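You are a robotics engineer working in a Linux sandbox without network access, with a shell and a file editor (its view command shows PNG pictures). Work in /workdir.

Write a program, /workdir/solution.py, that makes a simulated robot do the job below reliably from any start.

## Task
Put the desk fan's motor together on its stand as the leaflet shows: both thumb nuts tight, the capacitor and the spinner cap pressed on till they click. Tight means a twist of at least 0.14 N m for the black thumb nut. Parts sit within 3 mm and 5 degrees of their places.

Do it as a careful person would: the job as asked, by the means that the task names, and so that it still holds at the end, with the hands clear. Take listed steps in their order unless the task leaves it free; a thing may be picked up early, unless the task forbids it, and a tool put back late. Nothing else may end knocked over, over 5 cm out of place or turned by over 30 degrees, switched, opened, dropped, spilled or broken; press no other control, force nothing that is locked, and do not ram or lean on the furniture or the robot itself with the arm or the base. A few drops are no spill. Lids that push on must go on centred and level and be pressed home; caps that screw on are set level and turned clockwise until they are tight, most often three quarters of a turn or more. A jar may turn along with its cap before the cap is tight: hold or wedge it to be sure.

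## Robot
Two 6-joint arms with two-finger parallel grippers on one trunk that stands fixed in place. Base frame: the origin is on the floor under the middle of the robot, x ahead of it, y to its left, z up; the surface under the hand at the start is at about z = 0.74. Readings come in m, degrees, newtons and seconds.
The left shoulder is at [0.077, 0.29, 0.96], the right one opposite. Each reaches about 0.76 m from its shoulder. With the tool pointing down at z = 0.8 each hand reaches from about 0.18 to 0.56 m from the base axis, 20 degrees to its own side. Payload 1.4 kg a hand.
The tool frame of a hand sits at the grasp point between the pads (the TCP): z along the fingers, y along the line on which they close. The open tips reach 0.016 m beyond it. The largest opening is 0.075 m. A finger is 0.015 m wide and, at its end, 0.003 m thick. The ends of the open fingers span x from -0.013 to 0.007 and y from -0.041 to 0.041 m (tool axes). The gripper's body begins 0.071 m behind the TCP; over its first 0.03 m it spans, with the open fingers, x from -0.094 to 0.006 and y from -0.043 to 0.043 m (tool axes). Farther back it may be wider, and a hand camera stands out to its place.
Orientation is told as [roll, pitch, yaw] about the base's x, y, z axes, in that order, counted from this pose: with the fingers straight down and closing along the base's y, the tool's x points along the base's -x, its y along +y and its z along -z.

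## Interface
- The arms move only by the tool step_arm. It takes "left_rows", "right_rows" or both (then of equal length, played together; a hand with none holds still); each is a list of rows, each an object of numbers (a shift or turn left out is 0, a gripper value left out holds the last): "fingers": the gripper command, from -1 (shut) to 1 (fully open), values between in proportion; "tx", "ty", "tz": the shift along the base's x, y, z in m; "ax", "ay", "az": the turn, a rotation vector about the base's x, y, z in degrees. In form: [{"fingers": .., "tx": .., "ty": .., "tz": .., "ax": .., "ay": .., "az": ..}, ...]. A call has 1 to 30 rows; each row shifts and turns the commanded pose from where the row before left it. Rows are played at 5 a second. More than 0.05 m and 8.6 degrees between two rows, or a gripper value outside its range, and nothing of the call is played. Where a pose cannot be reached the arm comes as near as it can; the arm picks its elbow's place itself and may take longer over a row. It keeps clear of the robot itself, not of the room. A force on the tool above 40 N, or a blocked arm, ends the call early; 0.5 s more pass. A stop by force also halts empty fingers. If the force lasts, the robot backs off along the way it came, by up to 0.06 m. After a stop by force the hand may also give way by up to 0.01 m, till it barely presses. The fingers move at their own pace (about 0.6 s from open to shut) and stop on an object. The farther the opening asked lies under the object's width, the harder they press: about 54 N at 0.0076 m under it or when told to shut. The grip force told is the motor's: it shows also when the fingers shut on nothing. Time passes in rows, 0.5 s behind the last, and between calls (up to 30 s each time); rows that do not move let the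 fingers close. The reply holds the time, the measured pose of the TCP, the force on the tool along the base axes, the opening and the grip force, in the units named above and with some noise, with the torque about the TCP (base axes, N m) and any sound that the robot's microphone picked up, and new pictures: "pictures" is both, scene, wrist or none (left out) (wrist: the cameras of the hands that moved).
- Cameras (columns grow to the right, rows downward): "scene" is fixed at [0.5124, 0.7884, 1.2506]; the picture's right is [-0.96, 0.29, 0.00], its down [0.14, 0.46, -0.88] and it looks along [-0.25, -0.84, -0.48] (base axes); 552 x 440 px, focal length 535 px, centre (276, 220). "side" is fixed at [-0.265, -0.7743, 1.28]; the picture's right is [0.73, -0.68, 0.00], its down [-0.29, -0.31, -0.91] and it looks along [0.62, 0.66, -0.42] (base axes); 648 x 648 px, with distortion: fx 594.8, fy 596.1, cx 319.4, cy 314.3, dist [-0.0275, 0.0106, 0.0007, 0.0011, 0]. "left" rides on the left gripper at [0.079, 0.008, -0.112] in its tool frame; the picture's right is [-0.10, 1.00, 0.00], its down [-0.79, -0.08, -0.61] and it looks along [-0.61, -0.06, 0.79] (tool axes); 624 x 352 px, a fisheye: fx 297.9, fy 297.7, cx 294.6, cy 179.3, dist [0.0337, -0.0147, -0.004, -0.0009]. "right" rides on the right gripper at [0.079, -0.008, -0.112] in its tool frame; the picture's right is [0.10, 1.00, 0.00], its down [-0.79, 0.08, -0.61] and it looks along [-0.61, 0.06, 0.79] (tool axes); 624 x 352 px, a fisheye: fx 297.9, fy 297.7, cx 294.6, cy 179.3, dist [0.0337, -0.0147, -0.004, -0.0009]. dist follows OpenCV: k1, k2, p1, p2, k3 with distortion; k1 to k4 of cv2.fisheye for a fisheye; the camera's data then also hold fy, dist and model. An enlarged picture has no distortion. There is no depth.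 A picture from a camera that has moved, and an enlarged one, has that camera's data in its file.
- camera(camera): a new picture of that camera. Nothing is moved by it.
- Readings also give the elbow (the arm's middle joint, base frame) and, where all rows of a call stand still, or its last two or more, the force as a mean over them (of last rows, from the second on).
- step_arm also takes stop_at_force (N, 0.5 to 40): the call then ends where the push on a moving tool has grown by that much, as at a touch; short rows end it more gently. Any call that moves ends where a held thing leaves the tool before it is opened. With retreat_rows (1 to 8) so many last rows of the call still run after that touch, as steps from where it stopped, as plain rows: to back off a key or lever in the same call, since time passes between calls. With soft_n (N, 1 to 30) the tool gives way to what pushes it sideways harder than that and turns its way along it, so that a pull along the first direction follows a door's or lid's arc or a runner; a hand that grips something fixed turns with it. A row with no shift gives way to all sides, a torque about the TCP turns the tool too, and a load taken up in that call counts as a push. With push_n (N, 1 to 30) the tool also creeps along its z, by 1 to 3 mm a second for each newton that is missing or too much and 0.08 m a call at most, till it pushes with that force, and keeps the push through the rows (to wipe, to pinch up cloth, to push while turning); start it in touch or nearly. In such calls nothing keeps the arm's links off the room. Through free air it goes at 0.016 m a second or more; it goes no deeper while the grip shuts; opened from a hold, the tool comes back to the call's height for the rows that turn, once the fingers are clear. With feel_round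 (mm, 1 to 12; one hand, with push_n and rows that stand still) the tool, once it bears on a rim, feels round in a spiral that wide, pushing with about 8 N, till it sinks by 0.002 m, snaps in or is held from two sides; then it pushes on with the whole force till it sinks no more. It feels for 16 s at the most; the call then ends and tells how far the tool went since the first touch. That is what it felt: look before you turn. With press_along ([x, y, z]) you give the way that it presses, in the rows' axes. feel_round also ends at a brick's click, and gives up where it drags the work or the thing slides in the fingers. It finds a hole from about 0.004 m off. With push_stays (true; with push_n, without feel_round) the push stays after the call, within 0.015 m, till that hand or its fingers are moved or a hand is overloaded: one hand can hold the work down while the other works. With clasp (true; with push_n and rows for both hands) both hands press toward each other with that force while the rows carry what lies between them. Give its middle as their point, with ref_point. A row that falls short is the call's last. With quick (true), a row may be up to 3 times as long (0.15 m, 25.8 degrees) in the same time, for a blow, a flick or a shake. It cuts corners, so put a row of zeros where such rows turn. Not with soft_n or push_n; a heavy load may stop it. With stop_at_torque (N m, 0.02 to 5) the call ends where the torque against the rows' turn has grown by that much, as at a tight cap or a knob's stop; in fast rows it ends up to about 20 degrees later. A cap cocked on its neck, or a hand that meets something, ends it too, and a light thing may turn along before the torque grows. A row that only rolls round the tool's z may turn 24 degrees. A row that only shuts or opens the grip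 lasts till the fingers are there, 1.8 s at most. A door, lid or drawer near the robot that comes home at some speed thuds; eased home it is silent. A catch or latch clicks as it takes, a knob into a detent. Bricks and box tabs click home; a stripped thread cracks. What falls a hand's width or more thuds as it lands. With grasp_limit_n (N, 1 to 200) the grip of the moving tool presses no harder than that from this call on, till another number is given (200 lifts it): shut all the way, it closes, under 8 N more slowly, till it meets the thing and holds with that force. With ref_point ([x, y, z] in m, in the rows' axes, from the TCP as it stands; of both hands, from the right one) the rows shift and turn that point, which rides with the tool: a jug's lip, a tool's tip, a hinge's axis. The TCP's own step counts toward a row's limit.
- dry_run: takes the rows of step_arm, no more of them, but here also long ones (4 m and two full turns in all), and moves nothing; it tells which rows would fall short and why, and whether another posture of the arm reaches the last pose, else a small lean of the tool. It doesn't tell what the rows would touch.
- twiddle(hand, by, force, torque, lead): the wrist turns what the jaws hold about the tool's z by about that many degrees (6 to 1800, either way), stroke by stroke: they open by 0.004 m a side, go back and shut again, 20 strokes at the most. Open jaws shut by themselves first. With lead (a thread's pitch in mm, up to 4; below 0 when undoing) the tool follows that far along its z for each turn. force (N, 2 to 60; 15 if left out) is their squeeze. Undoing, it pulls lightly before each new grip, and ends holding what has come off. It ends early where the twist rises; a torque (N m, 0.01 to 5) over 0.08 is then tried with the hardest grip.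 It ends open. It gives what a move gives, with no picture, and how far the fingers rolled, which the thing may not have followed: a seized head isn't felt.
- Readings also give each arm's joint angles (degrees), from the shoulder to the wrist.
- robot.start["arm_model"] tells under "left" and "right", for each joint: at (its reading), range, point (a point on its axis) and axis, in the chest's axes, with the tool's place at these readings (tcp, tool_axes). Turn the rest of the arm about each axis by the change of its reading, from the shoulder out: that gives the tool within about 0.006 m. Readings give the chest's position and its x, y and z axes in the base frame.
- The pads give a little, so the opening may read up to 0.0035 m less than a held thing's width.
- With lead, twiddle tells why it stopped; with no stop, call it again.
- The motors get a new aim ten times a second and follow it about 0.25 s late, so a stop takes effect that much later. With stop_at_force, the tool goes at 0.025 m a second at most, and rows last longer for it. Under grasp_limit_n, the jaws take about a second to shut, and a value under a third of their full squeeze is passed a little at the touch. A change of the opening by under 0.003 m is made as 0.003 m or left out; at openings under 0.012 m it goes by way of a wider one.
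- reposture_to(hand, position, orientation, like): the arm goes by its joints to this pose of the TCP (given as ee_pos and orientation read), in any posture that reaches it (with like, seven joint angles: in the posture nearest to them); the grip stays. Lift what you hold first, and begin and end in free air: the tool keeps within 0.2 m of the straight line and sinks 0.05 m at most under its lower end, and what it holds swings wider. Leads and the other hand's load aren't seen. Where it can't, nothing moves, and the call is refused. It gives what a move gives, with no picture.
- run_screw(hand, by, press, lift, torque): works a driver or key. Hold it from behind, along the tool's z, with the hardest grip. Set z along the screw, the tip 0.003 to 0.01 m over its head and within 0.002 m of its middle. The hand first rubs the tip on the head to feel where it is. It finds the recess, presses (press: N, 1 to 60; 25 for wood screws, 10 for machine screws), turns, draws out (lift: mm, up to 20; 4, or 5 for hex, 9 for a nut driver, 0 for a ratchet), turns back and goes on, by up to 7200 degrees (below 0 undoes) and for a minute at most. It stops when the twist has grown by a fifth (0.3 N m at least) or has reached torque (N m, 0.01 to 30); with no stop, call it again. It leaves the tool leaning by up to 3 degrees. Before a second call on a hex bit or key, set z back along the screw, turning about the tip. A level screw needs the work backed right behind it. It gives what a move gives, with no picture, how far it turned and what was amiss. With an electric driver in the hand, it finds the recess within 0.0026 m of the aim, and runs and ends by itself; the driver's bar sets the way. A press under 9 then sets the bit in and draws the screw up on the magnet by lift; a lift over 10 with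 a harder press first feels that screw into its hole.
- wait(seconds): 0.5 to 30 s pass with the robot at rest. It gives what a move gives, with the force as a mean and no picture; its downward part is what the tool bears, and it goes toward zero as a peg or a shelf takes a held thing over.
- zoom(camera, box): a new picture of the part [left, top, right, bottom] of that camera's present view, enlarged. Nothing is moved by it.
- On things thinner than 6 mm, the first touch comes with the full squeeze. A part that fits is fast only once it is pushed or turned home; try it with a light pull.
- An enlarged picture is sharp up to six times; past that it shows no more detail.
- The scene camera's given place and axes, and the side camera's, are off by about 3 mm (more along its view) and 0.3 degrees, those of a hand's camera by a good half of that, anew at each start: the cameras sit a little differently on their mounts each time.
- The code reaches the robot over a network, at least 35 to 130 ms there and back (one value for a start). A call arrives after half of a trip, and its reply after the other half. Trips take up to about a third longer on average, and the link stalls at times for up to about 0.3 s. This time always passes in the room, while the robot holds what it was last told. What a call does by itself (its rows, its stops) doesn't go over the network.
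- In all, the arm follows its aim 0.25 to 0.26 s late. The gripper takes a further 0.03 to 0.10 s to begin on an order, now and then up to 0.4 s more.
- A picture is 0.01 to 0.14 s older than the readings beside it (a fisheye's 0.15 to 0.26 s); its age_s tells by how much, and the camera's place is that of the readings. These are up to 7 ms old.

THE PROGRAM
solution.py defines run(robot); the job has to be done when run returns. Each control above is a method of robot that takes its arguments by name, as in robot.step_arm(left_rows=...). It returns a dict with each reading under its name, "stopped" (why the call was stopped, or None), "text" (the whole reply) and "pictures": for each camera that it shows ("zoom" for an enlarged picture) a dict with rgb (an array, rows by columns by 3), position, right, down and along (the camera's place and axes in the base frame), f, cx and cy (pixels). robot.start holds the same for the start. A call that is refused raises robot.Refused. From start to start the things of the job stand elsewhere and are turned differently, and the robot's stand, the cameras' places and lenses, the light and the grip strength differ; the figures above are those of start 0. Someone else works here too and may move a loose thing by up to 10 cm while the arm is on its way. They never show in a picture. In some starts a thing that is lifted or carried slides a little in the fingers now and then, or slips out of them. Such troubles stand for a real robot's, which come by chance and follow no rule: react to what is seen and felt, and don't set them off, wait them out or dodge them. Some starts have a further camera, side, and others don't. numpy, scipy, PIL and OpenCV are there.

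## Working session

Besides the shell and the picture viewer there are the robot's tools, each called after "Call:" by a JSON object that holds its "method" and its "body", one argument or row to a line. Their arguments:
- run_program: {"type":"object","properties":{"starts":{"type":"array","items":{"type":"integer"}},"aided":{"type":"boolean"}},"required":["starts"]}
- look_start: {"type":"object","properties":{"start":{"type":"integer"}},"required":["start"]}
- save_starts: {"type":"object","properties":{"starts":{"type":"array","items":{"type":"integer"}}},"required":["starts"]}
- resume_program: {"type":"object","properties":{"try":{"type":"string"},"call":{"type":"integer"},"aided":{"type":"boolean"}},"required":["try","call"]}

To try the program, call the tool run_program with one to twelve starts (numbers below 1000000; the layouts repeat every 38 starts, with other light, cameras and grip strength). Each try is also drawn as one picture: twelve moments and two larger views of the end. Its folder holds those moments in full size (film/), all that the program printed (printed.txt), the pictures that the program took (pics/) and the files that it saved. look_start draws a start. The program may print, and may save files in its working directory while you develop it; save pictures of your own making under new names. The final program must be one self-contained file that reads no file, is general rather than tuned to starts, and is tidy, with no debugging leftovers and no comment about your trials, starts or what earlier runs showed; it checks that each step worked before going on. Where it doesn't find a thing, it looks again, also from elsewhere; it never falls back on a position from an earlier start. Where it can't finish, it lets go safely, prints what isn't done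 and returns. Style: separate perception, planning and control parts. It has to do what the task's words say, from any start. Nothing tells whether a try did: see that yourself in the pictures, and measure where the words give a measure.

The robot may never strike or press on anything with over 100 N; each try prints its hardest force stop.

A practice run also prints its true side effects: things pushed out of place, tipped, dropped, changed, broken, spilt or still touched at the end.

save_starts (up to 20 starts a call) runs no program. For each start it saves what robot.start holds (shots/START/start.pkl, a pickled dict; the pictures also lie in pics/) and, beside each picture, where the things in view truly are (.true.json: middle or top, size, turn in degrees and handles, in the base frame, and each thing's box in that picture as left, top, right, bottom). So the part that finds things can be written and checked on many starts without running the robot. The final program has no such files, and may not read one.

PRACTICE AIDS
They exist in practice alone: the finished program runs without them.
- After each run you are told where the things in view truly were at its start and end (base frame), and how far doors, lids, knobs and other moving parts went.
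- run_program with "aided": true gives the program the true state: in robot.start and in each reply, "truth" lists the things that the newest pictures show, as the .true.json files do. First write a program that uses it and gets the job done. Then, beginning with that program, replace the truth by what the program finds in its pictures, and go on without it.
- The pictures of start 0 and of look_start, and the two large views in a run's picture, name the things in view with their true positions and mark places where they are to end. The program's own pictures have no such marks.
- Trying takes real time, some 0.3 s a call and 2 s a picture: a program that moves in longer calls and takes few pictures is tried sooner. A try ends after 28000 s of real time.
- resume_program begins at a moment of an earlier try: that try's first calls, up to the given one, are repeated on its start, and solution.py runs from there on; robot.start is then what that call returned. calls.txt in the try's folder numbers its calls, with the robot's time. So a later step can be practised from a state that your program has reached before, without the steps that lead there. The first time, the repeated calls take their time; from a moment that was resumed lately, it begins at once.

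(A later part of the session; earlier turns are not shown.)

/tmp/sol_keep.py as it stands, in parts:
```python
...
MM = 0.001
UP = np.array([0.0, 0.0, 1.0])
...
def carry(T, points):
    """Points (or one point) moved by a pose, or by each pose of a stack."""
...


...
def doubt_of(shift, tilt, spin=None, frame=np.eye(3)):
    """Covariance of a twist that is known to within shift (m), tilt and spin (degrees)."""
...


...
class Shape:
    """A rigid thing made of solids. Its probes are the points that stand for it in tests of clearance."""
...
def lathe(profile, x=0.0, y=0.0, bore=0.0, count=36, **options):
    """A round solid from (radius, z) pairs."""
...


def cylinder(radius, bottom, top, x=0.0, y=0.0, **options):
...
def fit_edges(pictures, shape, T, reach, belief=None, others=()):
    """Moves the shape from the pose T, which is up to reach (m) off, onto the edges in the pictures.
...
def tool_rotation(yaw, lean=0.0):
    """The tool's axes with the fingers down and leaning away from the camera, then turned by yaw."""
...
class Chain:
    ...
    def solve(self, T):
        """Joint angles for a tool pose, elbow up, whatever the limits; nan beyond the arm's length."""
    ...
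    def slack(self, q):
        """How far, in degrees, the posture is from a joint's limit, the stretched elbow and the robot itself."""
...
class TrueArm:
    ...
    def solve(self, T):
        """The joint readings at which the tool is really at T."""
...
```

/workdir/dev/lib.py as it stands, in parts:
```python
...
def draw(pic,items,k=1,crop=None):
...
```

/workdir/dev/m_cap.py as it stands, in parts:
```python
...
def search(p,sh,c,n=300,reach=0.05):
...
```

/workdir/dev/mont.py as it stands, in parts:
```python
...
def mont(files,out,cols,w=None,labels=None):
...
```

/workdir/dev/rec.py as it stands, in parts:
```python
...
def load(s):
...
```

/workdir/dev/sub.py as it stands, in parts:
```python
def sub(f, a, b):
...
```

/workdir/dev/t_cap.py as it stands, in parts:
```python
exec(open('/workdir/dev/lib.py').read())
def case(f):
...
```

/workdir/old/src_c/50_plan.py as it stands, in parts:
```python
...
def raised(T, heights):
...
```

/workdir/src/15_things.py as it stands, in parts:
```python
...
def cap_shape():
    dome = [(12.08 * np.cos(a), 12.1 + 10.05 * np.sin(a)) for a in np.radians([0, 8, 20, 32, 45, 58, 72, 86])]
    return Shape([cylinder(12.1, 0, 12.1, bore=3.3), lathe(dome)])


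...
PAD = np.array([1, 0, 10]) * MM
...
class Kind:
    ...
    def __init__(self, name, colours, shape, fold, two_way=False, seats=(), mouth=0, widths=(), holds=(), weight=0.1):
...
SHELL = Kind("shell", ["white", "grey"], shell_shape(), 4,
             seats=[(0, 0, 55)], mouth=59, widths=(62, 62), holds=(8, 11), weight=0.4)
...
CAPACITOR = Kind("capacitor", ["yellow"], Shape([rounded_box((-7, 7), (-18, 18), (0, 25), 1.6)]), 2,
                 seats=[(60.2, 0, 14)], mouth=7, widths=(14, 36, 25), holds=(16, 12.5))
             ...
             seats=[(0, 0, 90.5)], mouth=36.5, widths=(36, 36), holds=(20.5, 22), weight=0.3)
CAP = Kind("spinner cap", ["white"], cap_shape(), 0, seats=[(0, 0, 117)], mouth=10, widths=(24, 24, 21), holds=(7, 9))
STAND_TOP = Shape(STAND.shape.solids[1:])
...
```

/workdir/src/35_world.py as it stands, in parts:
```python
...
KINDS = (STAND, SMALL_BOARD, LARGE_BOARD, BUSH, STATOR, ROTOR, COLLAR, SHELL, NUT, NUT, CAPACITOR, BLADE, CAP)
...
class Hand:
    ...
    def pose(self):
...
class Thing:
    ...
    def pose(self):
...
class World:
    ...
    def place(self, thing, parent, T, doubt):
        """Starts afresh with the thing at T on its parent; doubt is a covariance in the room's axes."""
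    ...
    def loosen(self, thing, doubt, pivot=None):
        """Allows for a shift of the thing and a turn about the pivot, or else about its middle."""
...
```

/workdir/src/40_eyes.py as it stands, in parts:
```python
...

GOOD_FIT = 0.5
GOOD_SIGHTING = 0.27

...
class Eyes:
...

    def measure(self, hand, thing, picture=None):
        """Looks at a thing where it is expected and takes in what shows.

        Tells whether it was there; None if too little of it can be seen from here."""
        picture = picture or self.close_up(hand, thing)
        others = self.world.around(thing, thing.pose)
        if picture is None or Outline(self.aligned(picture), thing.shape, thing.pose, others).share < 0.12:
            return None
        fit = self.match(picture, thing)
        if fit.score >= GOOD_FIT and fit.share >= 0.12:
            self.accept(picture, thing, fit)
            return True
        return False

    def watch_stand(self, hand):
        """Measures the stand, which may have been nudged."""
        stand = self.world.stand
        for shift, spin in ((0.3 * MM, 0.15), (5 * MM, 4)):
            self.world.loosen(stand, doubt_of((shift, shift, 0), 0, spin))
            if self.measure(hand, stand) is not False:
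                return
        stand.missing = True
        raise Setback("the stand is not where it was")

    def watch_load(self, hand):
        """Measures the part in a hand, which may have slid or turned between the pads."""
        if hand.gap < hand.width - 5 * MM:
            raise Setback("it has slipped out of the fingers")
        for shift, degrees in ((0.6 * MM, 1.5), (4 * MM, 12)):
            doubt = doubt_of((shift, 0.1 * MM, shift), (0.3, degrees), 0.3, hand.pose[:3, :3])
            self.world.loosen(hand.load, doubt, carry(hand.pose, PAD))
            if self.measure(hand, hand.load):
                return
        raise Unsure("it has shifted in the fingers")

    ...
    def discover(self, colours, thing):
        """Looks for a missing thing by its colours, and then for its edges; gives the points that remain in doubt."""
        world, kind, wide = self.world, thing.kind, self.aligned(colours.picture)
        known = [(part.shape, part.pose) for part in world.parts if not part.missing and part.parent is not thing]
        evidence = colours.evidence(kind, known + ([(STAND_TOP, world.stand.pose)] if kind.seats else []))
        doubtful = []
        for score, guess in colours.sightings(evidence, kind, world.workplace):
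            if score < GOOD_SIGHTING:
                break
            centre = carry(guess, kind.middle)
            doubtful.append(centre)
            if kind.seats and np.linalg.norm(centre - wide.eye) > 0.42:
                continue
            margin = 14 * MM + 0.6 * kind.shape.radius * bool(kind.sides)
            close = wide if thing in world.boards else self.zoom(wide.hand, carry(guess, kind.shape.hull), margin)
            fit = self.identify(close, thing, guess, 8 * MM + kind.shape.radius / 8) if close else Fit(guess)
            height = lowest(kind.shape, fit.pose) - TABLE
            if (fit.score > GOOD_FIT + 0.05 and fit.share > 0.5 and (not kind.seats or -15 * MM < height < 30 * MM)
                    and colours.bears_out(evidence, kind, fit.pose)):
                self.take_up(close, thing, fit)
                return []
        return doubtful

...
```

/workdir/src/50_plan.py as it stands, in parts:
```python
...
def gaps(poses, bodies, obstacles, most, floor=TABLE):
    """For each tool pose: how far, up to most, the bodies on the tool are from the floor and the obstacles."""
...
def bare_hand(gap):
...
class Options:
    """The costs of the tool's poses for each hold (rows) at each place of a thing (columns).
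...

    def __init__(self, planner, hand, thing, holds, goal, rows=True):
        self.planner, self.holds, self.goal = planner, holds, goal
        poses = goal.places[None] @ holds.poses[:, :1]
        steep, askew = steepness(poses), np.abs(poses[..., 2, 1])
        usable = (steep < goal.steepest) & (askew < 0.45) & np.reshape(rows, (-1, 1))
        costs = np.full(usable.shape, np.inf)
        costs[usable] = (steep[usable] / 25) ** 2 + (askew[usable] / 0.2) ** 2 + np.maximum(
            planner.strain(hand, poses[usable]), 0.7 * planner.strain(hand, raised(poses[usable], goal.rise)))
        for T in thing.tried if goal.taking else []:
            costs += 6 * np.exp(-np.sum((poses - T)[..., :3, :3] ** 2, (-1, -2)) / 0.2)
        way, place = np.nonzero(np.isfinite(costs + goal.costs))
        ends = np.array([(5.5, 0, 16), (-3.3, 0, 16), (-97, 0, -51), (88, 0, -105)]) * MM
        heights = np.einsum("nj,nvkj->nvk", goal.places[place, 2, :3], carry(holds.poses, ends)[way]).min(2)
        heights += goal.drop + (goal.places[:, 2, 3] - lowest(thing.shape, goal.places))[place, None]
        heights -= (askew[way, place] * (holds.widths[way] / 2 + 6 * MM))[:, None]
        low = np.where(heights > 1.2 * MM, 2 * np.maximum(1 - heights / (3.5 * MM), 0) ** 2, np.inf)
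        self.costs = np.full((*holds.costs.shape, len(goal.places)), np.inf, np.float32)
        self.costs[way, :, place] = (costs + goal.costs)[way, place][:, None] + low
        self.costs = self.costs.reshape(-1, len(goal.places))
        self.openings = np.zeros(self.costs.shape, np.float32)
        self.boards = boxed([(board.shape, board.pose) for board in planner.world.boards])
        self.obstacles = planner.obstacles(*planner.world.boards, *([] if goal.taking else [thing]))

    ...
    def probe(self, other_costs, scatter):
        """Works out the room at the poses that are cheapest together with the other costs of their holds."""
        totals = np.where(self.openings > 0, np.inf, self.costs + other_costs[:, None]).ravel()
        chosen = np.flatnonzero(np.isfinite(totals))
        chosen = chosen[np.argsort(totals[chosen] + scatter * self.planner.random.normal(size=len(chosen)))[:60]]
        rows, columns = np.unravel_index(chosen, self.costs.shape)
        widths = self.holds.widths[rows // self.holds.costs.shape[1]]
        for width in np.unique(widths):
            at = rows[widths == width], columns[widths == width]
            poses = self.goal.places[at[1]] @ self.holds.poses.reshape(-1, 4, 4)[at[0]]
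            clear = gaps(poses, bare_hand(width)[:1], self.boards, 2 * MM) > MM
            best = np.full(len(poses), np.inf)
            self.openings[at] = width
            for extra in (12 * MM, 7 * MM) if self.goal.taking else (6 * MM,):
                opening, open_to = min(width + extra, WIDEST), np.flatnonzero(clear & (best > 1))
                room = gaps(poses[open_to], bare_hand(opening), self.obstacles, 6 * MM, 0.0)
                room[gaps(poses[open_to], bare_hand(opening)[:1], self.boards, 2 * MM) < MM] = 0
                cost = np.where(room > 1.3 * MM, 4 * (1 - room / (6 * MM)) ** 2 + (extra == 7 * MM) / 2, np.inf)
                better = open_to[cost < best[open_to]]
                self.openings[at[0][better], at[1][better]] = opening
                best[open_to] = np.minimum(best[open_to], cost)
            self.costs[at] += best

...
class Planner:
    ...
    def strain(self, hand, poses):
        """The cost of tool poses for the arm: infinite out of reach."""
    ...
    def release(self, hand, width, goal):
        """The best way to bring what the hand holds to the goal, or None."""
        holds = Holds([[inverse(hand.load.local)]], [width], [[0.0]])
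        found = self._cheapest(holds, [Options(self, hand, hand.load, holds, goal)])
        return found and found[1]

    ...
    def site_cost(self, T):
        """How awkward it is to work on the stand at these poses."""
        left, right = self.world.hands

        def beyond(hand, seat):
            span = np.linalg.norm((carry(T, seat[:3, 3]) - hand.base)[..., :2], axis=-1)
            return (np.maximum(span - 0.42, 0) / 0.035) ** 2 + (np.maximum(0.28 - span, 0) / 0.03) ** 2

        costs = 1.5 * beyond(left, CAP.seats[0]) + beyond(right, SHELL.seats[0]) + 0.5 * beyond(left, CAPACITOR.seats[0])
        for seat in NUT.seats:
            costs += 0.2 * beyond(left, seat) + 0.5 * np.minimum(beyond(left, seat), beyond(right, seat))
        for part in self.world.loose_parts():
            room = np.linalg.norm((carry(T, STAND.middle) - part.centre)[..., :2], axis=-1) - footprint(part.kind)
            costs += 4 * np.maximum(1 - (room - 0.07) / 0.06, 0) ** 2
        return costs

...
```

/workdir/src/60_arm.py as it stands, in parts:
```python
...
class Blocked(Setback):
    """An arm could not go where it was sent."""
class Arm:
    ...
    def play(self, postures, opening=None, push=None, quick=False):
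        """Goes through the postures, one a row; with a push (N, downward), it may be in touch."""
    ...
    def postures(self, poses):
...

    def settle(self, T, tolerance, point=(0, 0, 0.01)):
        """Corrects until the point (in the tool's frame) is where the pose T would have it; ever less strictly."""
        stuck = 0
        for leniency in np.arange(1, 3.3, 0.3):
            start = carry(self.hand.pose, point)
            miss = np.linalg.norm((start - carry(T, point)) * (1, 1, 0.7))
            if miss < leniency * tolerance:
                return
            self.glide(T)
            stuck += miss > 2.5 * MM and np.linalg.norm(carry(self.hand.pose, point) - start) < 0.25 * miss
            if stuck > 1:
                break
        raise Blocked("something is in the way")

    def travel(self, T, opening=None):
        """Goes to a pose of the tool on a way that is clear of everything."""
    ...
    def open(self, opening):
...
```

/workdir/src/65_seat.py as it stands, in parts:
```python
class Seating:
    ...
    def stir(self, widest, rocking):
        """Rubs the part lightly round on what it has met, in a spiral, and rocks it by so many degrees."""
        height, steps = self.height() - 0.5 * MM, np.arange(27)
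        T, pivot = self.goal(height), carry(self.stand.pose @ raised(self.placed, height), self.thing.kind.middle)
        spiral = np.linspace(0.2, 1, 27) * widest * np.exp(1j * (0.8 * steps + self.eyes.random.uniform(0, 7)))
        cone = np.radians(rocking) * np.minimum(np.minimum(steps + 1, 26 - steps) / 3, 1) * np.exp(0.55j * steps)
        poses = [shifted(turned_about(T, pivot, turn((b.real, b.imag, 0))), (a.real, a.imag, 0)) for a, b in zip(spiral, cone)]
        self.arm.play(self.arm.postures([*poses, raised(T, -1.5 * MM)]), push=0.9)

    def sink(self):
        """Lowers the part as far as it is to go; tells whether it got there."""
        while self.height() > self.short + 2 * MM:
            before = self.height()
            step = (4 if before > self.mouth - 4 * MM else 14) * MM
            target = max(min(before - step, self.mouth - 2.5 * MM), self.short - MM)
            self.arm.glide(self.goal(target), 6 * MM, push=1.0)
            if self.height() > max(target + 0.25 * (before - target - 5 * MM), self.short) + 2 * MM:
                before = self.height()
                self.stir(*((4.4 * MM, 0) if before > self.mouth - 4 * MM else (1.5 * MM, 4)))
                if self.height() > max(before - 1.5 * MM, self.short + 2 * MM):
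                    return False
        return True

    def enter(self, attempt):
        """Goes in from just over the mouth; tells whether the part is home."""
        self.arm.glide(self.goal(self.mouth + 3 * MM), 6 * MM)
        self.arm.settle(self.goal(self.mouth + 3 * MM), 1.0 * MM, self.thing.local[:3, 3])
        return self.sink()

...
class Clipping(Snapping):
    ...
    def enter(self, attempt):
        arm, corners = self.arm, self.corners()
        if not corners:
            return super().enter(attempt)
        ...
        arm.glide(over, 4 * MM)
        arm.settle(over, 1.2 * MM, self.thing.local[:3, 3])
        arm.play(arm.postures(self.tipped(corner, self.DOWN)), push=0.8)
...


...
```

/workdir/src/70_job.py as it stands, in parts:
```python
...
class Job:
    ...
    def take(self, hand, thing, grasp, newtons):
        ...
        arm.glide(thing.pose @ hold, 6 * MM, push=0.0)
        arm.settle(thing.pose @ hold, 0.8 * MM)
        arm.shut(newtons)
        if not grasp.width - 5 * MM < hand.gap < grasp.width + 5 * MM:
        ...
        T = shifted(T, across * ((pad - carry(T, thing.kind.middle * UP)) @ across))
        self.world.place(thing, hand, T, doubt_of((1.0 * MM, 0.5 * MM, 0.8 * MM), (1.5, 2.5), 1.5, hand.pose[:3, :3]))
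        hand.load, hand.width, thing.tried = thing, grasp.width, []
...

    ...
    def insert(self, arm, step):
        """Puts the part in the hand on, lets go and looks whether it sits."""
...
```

View /workdir/v/a.png

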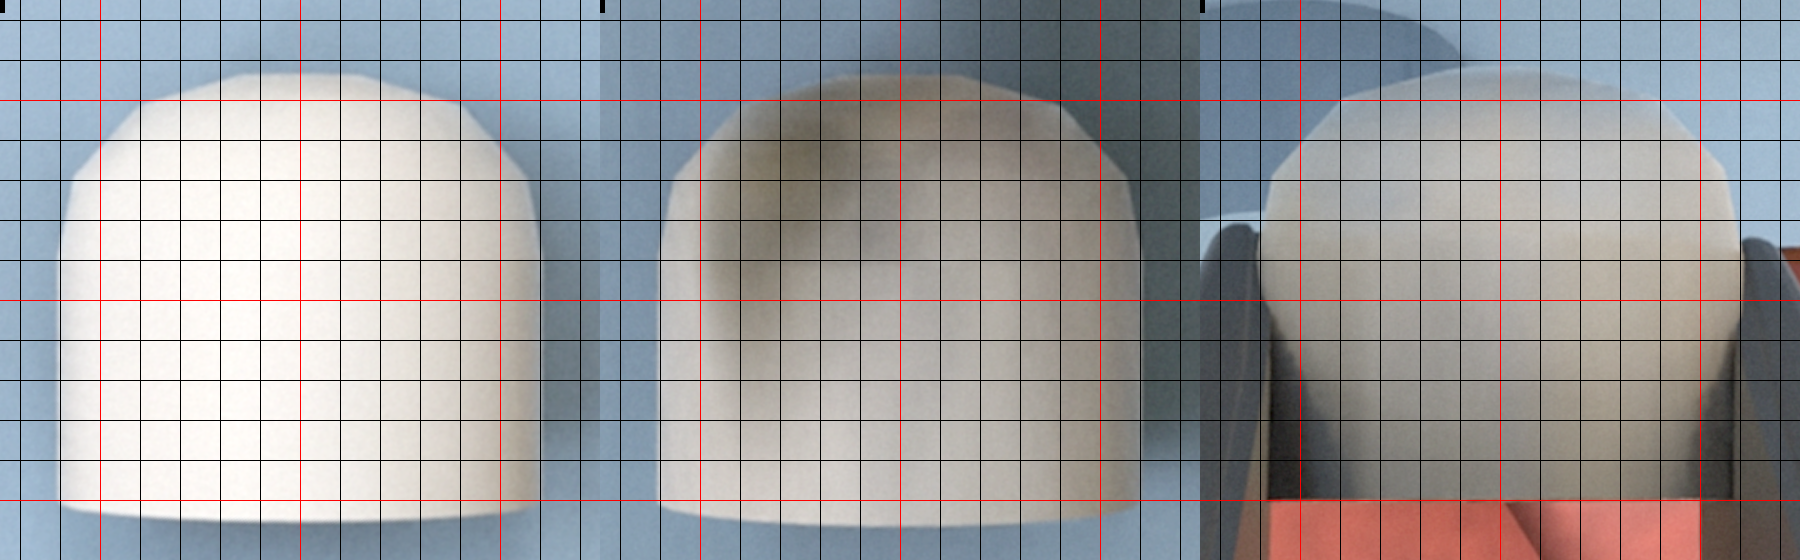

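```bash
cd /workdir && grep -h "SITS" runs/037_start*/dev.txt | grep True | python3 -c "
import sys,re,collections,numpy as np
d=collections.defaultdict(list)
for l in sys.stdin:
    m=re.search(r'SITS ([a-z ]+?) True \[([^\]]+)\] tilt ([\d.]+)',l); t=float(m[3]); d[m[1]].append(np.r_[np.array(m[2].split(),float),min(t,180-t)])
for k,v in d.items(): v=np.array(v); print(k,len(v),v.mean(0).round(2),v.std(0).round(2),np.abs(v).max(0).round(2))
"; grep -h -E "OFFSET spinner" runs/037_start{0,13,20}/dev.txt | cut -c1-150
```

```text
bush 12 [ 0.03 -0.24  0.26  0.39] [0.45 0.42 0.53 0.19] [0.86 0.9  1.24 0.7 ]
stator 12 [ 0.14 -0.18  0.44  0.12] [0.67 0.8  0.38 0.07] [1.03 1.43 1.18 0.2 ]
rotor 12 [-0.34 -0.2   0.58  0.47] [0.45 0.98 0.37 0.17] [1.04 1.51 1.25 0.9 ]
collar 12 [-0.08  0.01 -0.99  0.23] [0.2  0.6  0.46 0.14] [0.45 0.99 2.03 0.5 ]
shell 12 [-0.03 -0.11  0.77  0.14] [0.42 0.48 0.33 0.05] [0.58 0.83 1.38 0.2 ]
thumb nut 39 [-0.    0.02  4.75  0.54] [0.38 0.39 0.65 0.35] [1.21 1.92 7.12 2.1 ]
capacitor 9 [-0.05 -0.04  0.16  1.11] [0.55 0.26 0.56 0.41] [0.79 0.45 0.94 1.9 ]
fan blade 9 [ 0.11 -0.05 -0.24  0.24] [0.25 0.47 0.54 0.18] [0.49 1.02 1.06 0.7 ]
spinner cap 9 [-0.01 -0.01 -0.49  0.44] [0.36 0.37 0.25 0.51] [0.74 0.88 1.13 1.4 ]
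[900 1694] OFFSET spinner cap after look None [ 1.   -1.07 24.78] mouth 10 tilt 0.30 spin -0.38 goal [-1.42 -0.35]
[904 1702] OFFSET spinner cap before sink [-0.03  0.15 15.35] mouth 10 tilt 0.07 spin -0.27 goal [0.02 0.14]
[906 1704] OFFSET spinner cap after sink True [-0.23  0.86 -0.2 ] mouth 10 tilt 0.53 spin 0.12 goal [ 0.73 -0.04]
[906 1704] OFFSET spinner cap before press [-0.23  0.86 -0.2 ] mouth 10 tilt 0.53 spin 0.12 goal [ 0.73 -0.04]
[908 1706] OFFSET spinner cap after press True [ 1.05 -0.06 -4.57] mouth 10 tilt 0.45 spin -0.08 goal [-0.46 -0.79]
[676 1178] OFFSET spinner cap after look None [ 2.59 -1.13 24.35] mouth 10 tilt 0.33 spin -0.02 goal [1.33 2.22]
[679 1185] OFFSET spinner cap before sink [ 1.14  1.   13.  ] mouth 10 tilt 0.39 spin 0.17 goal [-0.61  0.7 ]
[680 1186] OFFSET spinner cap after sink True [1.08 0.5  4.42] mouth 10 tilt 0.20 spin 0.10 goal [-0.47  0.92]
[680 1186] OFFSET spinner cap before press [1.08 0.5  4.42] mouth 10 tilt 0.20 spin 0.10 goal [-0.47  0.92]
[682 1188] OFFSET spinner cap after press True [ 0.78  0.21 -3.46] mouth 10 tilt 0.30 spin 0.07 goal [-0.34  0.73]
[758 1378] OFFSET spinner cap after look None [-0.75  1.31 27.3 ] mouth 10 tilt 0.14 spin -0.06 goal [-0.74  1.56]
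[761 1386] OFFSET spinner cap before sink [ 0.54 -0.07 11.3 ] mouth 10 tilt 0.36 spin -0.10 goal [0.25 0.12]
[762 1387] OFFSET spinner cap after sink True [0.23 0.06 5.57] mouth 10 tilt 0.16 spin -0.08 goal [0.08 0.17]
[762 1387] OFFSET spinner cap before press [0.23 0.06 5.57] mouth 10 tilt 0.16 spin -0.08 goal [0.08 0.17]
[765 1391] OFFSET spinner cap after press True [-1.27 -0.29 -3.24] mouth 10 tilt 0.60 spin -0.06 goal [-1.37  0.06]
```

```bash
cd /workdir/dev && cat > /tmp/e2.py <<'EOF'
import sys; sys.path.insert(0,'/workdir/dev')
from sub import sub
sub('15_things.py', """    dome = [(12.08 * np.cos(a), 12.1 + 10.05 * np.sin(a)) for a in np.radians([0, 8, 20, 32, 45, 58, 72, 86])]
    return Shape([cylinder(12.1, 0, 12.1, bore=3.3), lathe(dome)])
""", """    profile = [(12.1, 0), (12.1, 12.05), (11.35, 16.1), (7.9, 19.85), (3.0, 21.2)]
    return Shape([lathe(profile, count=48), cylinder(3.3, -0.02, 1)])
""")
sub('15_things.py', "seats=[(0, 0, 117)]", "seats=[(0, 0, 116.5)]")
# the planned frame in the hand
sub('70_job.py', """        self.world.place(thing, hand, T, doubt_of((1.0""", """        T = min(T @ thing.kind.alike, key=lambda way: np.linalg.norm((way - grasp.place)[:3, :3]))
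        self.world.place(thing, hand, T, doubt_of((1.0""")
sub('70_job.py', """        arm.settle(thing.pose @ hold, 0.8 * MM)
""", """        if not arm.settle(thing.pose @ hold, 0.8 * MM):
            raise Blocked("something is in the way")
""")
sub('60_arm.py', """        \"\"\"Corrects until the point (in the tool's frame) is where the pose T would have it; ever less strictly.\"\"\"
        stuck = 0
        for leniency in np.arange(1, 3.3, 0.3):
            start = carry(self.hand.pose, point)
            miss = np.linalg.norm((start - carry(T, point)) * (1, 1, 0.7))
            if miss < leniency * tolerance:
                return
""", """        \"\"\"Corrects, ever less strictly, until the point (in the tool's frame) is where the pose T would have it.

        A miss in height counts by the share upright. Tells whether it got there.\"\"\"
        stuck = 0
        for leniency in np.arange(1, 3.3, 0.3):
            start = carry(self.hand.pose, point)
            miss = np.linalg.norm((start - carry(T, point)) * (1, 1, upright))
            if miss < leniency * tolerance:
                return True
""")
sub('60_arm.py', "def settle(self, T, tolerance, point=(0, 0, 0.01)):", "def settle(self, T, tolerance, point=PAD, upright=0.7):")
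sub('60_arm.py', """                break
        raise Blocked("something is in the way")
""", """                break
        return False
""")
sub('65_seat.py', "1.0 * MM, self.thing.local[:3, 3])", "1.0 * MM, self.thing.local[:3, 3], 0.4)")
sub('65_seat.py', "arm.settle(over, 1.2 * MM, self.thing.local[:3, 3])", "arm.settle(over, 1.2 * MM, self.thing.local[:3, 3], 0.4)")
sub('65_seat.py', """        self.arm.play(self.arm.postures([*poses, raised(T, -1.5 * MM)]), push=0.9)
""", """        postures = self.hand.model.solve(np.array(poses))
        self.arm.play([*postures[self.hand.chain.slack(postures) > 0], self.arm.postures(raised(T, -1.5 * MM))], push=0.9)
""")
# lenient release
sub('50_plan.py', """    def __init__(self, planner, hand, thing, holds, goal, rows=True):
        self.planner, self.holds, self.goal = planner, holds, goal
""", """    def __init__(self, planner, hand, thing, holds, goal, rows=True, least=1.3 * MM):
        \"\"\"least is the room that the hand has to keep from other things.\"\"\"
        self.planner, self.holds, self.goal, self.least = planner, holds, goal, least
""")
sub('50_plan.py', "low = np.where(heights > 1.2 * MM, 2 * np.maximum(1 - heights / (3.5 * MM), 0) ** 2, np.inf)",
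    "low = np.where(heights > max(least, 0), 2 * np.maximum(1 - heights / (3.5 * MM), 0) ** 2, np.inf)")
sub('50_plan.py', """                room[gaps(poses[open_to], bare_hand(opening)[:1], self.boards, 2 * MM) < MM] = 0
                cost = np.where(room > 1.3 * MM, 4 * (1 - room / (6 * MM)) ** 2 + (extra == 7 * MM) / 2, np.inf)
""", """                room[gaps(poses[open_to], bare_hand(opening)[:1], self.boards, 2 * MM) < over_boards] = -np.inf
                cost = 4 * (1 - room / (6 * MM)) ** 2 + 3 * np.maximum(1 - room / MM, 0) + (extra == 7 * MM) / 2
                cost[room < self.least] = np.inf
""")
sub('50_plan.py', """        widths = self.holds.widths[rows // self.holds.costs.shape[1]]
""", """        widths, over_boards = self.holds.widths[rows // self.holds.costs.shape[1]], np.clip(self.least, 0, MM)
""")
sub('50_plan.py', "self.boards, 2 * MM) > MM\n", "self.boards, 2 * MM) > over_boards\n")
sub('50_plan.py', "[Options(self, hand, hand.load, holds, goal)])", "[Options(self, hand, hand.load, holds, goal, least=-MM)])")
# the site
sub('50_plan.py', """        costs = 1.5 * beyond(left, CAP.seats[0]) + beyond(right, SHELL.seats[0]) + 0.5 * beyond(left, CAPACITOR.seats[0])
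""", """        def at_clip(yaw):
            hold = pose(CAPACITOR.holds[0] * UP, tool_rotation([yaw - 12, yaw + 12])) @ pose(-PAD)
            return self.strain(left, (T @ CAPACITOR.seats[0])[..., None, :, :] @ hold).max(-1)

        costs = 1.5 * beyond(left, CAP.seats[0]) + beyond(right, SHELL.seats[0]) + np.min([at_clip(0), at_clip(-90)], 0).clip(0, 12)
""")
# thresholds
sub('40_eyes.py', "GOOD_FIT = 0.5\n", "GOOD_FIT, FAIR_FIT = 0.5, 0.42\n")
sub('40_eyes.py', "def measure(self, hand, thing, picture=None):", "def measure(self, hand, thing, picture=None, least=GOOD_FIT):")
sub('40_eyes.py', "if fit.score >= GOOD_FIT and fit.share >= 0.12:", "if fit.score >= least and fit.share >= 0.12:")
sub('40_eyes.py', """        for shift, spin in ((0.3 * MM, 0.15), (5 * MM, 4)):
            self.world.loosen(stand, doubt_of((shift, shift, 0), 0, spin))
            if self.measure(hand, stand) is not False:""", """        for shift, spin, least in ((0.3 * MM, 0.15, GOOD_FIT), (5 * MM, 4, FAIR_FIT)):
            self.world.loosen(stand, doubt_of((shift, shift, 0), 0, spin))
            if self.measure(hand, stand, least=least) is not False:""")
sub('40_eyes.py', "for shift, degrees in ((0.6 * MM, 1.5), (4 * MM, 12)):", "for shift, degrees, least in ((0.6 * MM, 1.5, GOOD_FIT), (4 * MM, 12, FAIR_FIT)):")
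sub('40_eyes.py', "if self.measure(hand, hand.load):", "if self.measure(hand, hand.load, least=least):")
sub('40_eyes.py', """            if (fit.score > GOOD_FIT + 0.05 and fit.share > 0.5""", """            least = GOOD_FIT + 0.05 - 0.4 * max(score - 0.55, 0)
            if (fit.score > least and fit.share > 0.5""")
EOF
python3 /tmp/e2.py; cat > t_cap2.py <<'EOF'
exec(open('/workdir/dev/t_cap.py').read().split("if __name__")[0])
for f in sorted(glob.glob('/workdir/runs/037_start*/cases/*.pkl')):
    p,d=case(f)
    if KINDS[d['kind']] is not CAP: continue
    others=[(KINDS[k].shape,T) for k,T in d['others']]
    belief=d['T'],np.linalg.inv(4*d['doubt']+doubt_of(.5*MM,.5))
    fit=fit_edges([p],CAP.shape,d['fit'],2*MM,belief,others); print('%.2f>%.2f(%.1f)'%(d['score'],fit.score,(fit.pose-d['fit'])[2,3]*1000),end=' ')
EOF
python3 t_cap2.py; grep -h -E "match stand" /workdir/runs/037_start*/dev.txt | awk '$6<0.5' | cut -c1-140 | head -30
```

```text
0.74>0.88(-0.2) 0.72>0.82(-0.3) 0.72>0.86(-0.2) 0.55>0.71(-0.7) 0.70>0.83(-0.2) 0.49>0.76(0.0) 0.49>0.78(0.1) 0.74>0.86(-0.2) 0.49>0.50(3.6) 0.37>0.60(1.8) 0.74>0.88(-0.1) 0.63>0.83(-0.0) 0.72>0.81(-0.1) 0.65>0.86(-0.1) 0.72>0.83(-0.0) 0.63>0.78(-0.1) 0.75>0.85(-0.0) 0.65>0.76(-0.0) 0.51>0.97(0.0) 0.54>0.90(-0.2) 0.41>0.82(-0.8) 0.36>0.84(-0.5) 0.74>0.85(-0.9) 0.62>0.75(-0.5) 0.63>0.76(-0.7) 0.59>0.71(-0.2) 0.57>0.80(-0.5) 0.48>0.78(-0.6) 0.51>0.78(-0.4) 0.61>0.82(-0.5) 0.71>0.93(-0.1) 0.58>0.86(-0.2) 0.69>0.82(-1.8) 0.64>0.80(-0.1) 0.67>0.83(0.1) 0.70>0.78(-0.1) 0.54>0.96(0.1) 0.63>0.92(-0.3) 0.58>0.84(-0.8) 0.67>0.84(-0.9) 0.75>0.93(-0.8) 0.63>0.80(0.2) 0.63>0.81(-0.1) 0.65>0.96(-0.5) 0.51>0.89(0.2) 0.54>0.93(-0.3) 0.61>0.96(0.3) 0.65>0.86(-0.1) 0.67>0.81(-0.2) [380 742] match stand score 0.49 share 0.51 inn [ 1.02 -0.66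  0.76 -0.19 -0.4   0.08] sd [0.93 0.7  0.59 0.14 0.15 0.16] chi 2 t 0.2
[881 1652] match stand score 0.47 share 0.38 inn [ 0.69  2.57 -1.58 -0.13  0.05  0.03] sd [1.31 0.96 0.84 0.14 0.15 0.4 ] chi 9 t 0.2
[10 30] match stand score 0.44 share 0.94 inn [ 4.79 -3.23 -2.75 -0.43 -0.34 -0.23] sd [2.73 1.9  3.43 0.37 0.45 0.24] chi 6 t 1.3
[15 50] match stand score 0.48 share 0.42 inn [ 0.49  1.64 -0.58 -0.09  0.04  0.08] sd [2.26 2.31 2.41 0.32 0.41 0.22] chi 1 t 1.2
[49 140] match stand score 0.49 share 0.23 inn [ 4.34  2.33 -1.86 -0.15 -0.23  0.41] sd [1.28 1.38 0.96 0.16 0.2  0.21] chi 18 t 0.3
[163 362] match stand score 0.46 share 0.59 inn [ 0.76  1.91 -2.15 -0.07 -0.15 -0.11] sd [1.44 1.11 1.12 0.17 0.19 0.19] chi 5 t 1.5
[187 404] match stand score 0.49 share 0.47 inn [-0.06 -0.4  -0.12 -0.32  0.42 -0.61] sd [1.09 0.79 0.6  0.14 0.16 0.2 ] chi 3 t 0.4
[610 1065] match stand score 0.45 share 0.56 inn [-1.75 -0.77 -0.77 -0.18 -0.    0.06] sd [1.19 0.82 0.88 0.14 0.16 0.21] chi 3 t 0.3
[720 1252] match stand score 0.49 share 0.32 inn [ 0.05  0.88 -0.68 -0.16 -0.03  0.16] sd [1.01 0.67 0.66 0.13 0.14 0.18] chi 3 t 0.2
[756 1310] match stand score 0.49 share 0.31 inn [-0.33  0.8  -0.39 -0.22 -0.07  0.16] sd [1.01 0.67 0.65 0.13 0.14 0.18] chi 2 t 0.3
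[784 1368] match stand score 0.44 share 0.40 inn [-0.47  0.17  0.34 -0.07  0.14 -0.02] sd [0.9  0.56 0.58 0.13 0.16 0.18] chi 0 t 0.3
[189 376] match stand score 0.38 share 0.56 inn [ 1.64 -0.21  1.19  0.3  -0.25  0.01] sd [1.31 0.99 1.29 0.21 0.22 0.22] chi 2 t 1.5
[585 1009] match stand score 0.47 share 0.33 inn [ 0.96 -0.36 -0.16 -0.2   0.26  0.23] sd [1.01 0.81 0.74 0.13 0.15 0.19] chi 2 t 0.3
[596 1033] match stand score 0.49 share 0.44 inn [-1.19 -1.01 -0.23  0.01  0.35 -0.06] sd [1.4  0.82 1.22 0.14 0.22 0.2 ] chi 3 t 1.9
[9 26] match stand score 0.48 share 0.36 inn [-2.   -1.31  0.03  0.22 -0.04  0.07] sd [2.13 1.85 1.56 0.38 0.41 0.27] chi 1 t 1.1
[613 1040] match stand score 0.43 share 0.83 inn [-1.34  0.49 -1.98 -0.33  0.57 -0.12] sd [1.34 0.73 0.92 0.13 0.24 0.19] chi 7 t 0.3
[77 213] match stand score 0.41 share 0.17 inn [ 0.91 -0.41  0.19 -0.05 -0.12 -0.12] sd [0.88 0.84 0.57 0.16 0.17 0.21] chi 1 t 0.2
[787 1228] match stand score 0.48 share 0.75 inn [-0.41 -0.18 -0.85  0.11  0.33  0.06] sd [1.26 0.79 1.14 0.13 0.21 0.19] chi 1 t 1.9
[68 151] match stand score 0.49 share 0.50 inn [ 0.34  0.75  0.37  0.33 -0.11 -0.23] sd [1.16 1.17 1.3  0.23 0.22 0.24] chi 1 t 0.3
[157 311] match stand score 0.44 share 0.24 inn [ 0.43  0.3  -0.7   0.16  0.19  0.04] sd [0.91 0.91 0.87 0.13 0.15 0.18] chi 0 t 0.3
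[203 391] match stand score 0.46 share 0.67 inn [ 0.6  -1.46 -0.09  0.04 -0.25 -0.03] sd [0.97 1.07 0.97 0.14 0.15 0.21] chi 2 t 0.2
[3 0] match stand score 0.48 share 0.60 inn [  1.41 -29.9   -0.97  -1.8   -1.33  -3.19] sd [37.28 26.36 18.01  1.53  3.25  4.11] chi 2 t 1.9
[64 167] match stand score 0.48 share 0.40 inn [ 0.65 -0.49  1.35 -0.29 -0.28  0.03] sd [1.4  1.18 1.61 0.21 0.28 0.25] chi 2 t 2.1
[72 179] match stand score 0.44 share 0.42 inn [ 0.29 -0.53  0.07 -0.09 -0.06  0.07] sd [0.95 0.97 0.91 0.16 0.19 0.23] chi 0 t 0.3
[103 243] match stand score 0.48 share 0.22 inn [ 1.36 -0.84 -0.3  -0.2  -0.02  0.11] sd [1.13 0.99 0.9  0.16 0.16 0.2 ] chi 2 t 0.2
[119 275] match stand score 0.48 share 0.31 inn [ 0.15 -0.13  0.16  0.21 -0.3  -0.25] sd [1.06 0.95 0.86 0.14 0.15 0.2 ] chi 0 t 0.3
[223 467] match stand score 0.44 share 0.65 inn [ 0.39 -0.12  0.09 -0.19 -0.03  0.08] sd [1.1  0.89 0.91 0.14 0.16 0.19] chi 0 t 0.2
[231 477] match stand score 0.48 share 0.72 inn [-0.48  0.77  0.2  -0.06  0.01  0.08] sd [0.96 0.8  0.76 0.11 0.13 0.17] chi 1 t 0.2
[787 1426] match stand score 0.48 share 0.42 inn [-0.93  0.07 -0.45  0.11  0.16  0.04] sd [1.08 0.95 1.1  0.19 0.2  0.27] chi 1 t 0.3
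[12 41] match stand score 0.38 share 0.38 inn [ 1.67  0.34  0.29 -0.01 -0.27  0.14] sd [2.16 1.87 1.64 0.39 0.4  0.28] chi 1 t 1.2
```

```bash
cd /workdir/dev && cat > t_case.py <<'EOF'
exec(open('/workdir/dev/t_cap.py').read().split("if __name__")[0])
kind=globals()[sys.argv[1]]; N=int(sys.argv[2]); show=len(sys.argv)>3
fs=[f for f in sorted(glob.glob('/workdir/runs/037_start*/cases/*.pkl')) if KINDS[pickle.load(open(f,'rb'))['kind']] is kind]
fs.sort(key=lambda f:pickle.load(open(f,'rb'))['score']); fs=fs[:3*N][::3] if show else fs[:N]; ims=[]; sc=[]
for f in fs:
    p,d=case(f); others=[(KINDS[k].shape,T) for k,T in d['others']]
    belief=d['T'],np.linalg.inv(4*d['doubt']+doubt_of(.5*MM,.5))
    fit=fit_edges([p],kind.shape,d['fit'],1.5*MM,belief,others); sc.append((d['score'],fit.score))
    if show:
        p.rgb=np.uint8(255*(p.rgb/255)**0.55); i=Image.fromarray(draw(p,[(kind.shape,fit.pose,others)],2,30)).resize((450,450)); ims.append(i)
sc=np.array(sc); print(sc.T.round(2), sc.mean(0))
if show: mont(ims,'/workdir/v/a.png',4,None,['%.2f'%s for s in sc[:,1]])
EOF
python3 t_case.py NUT 8 show
```

```text
[[0.47 0.51 0.52 0.56 0.6  0.63 0.66 0.68]
 [0.46 0.51 0.61 0.55 0.61 0.63 0.66 0.67]] [0.5787 0.5885]
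```

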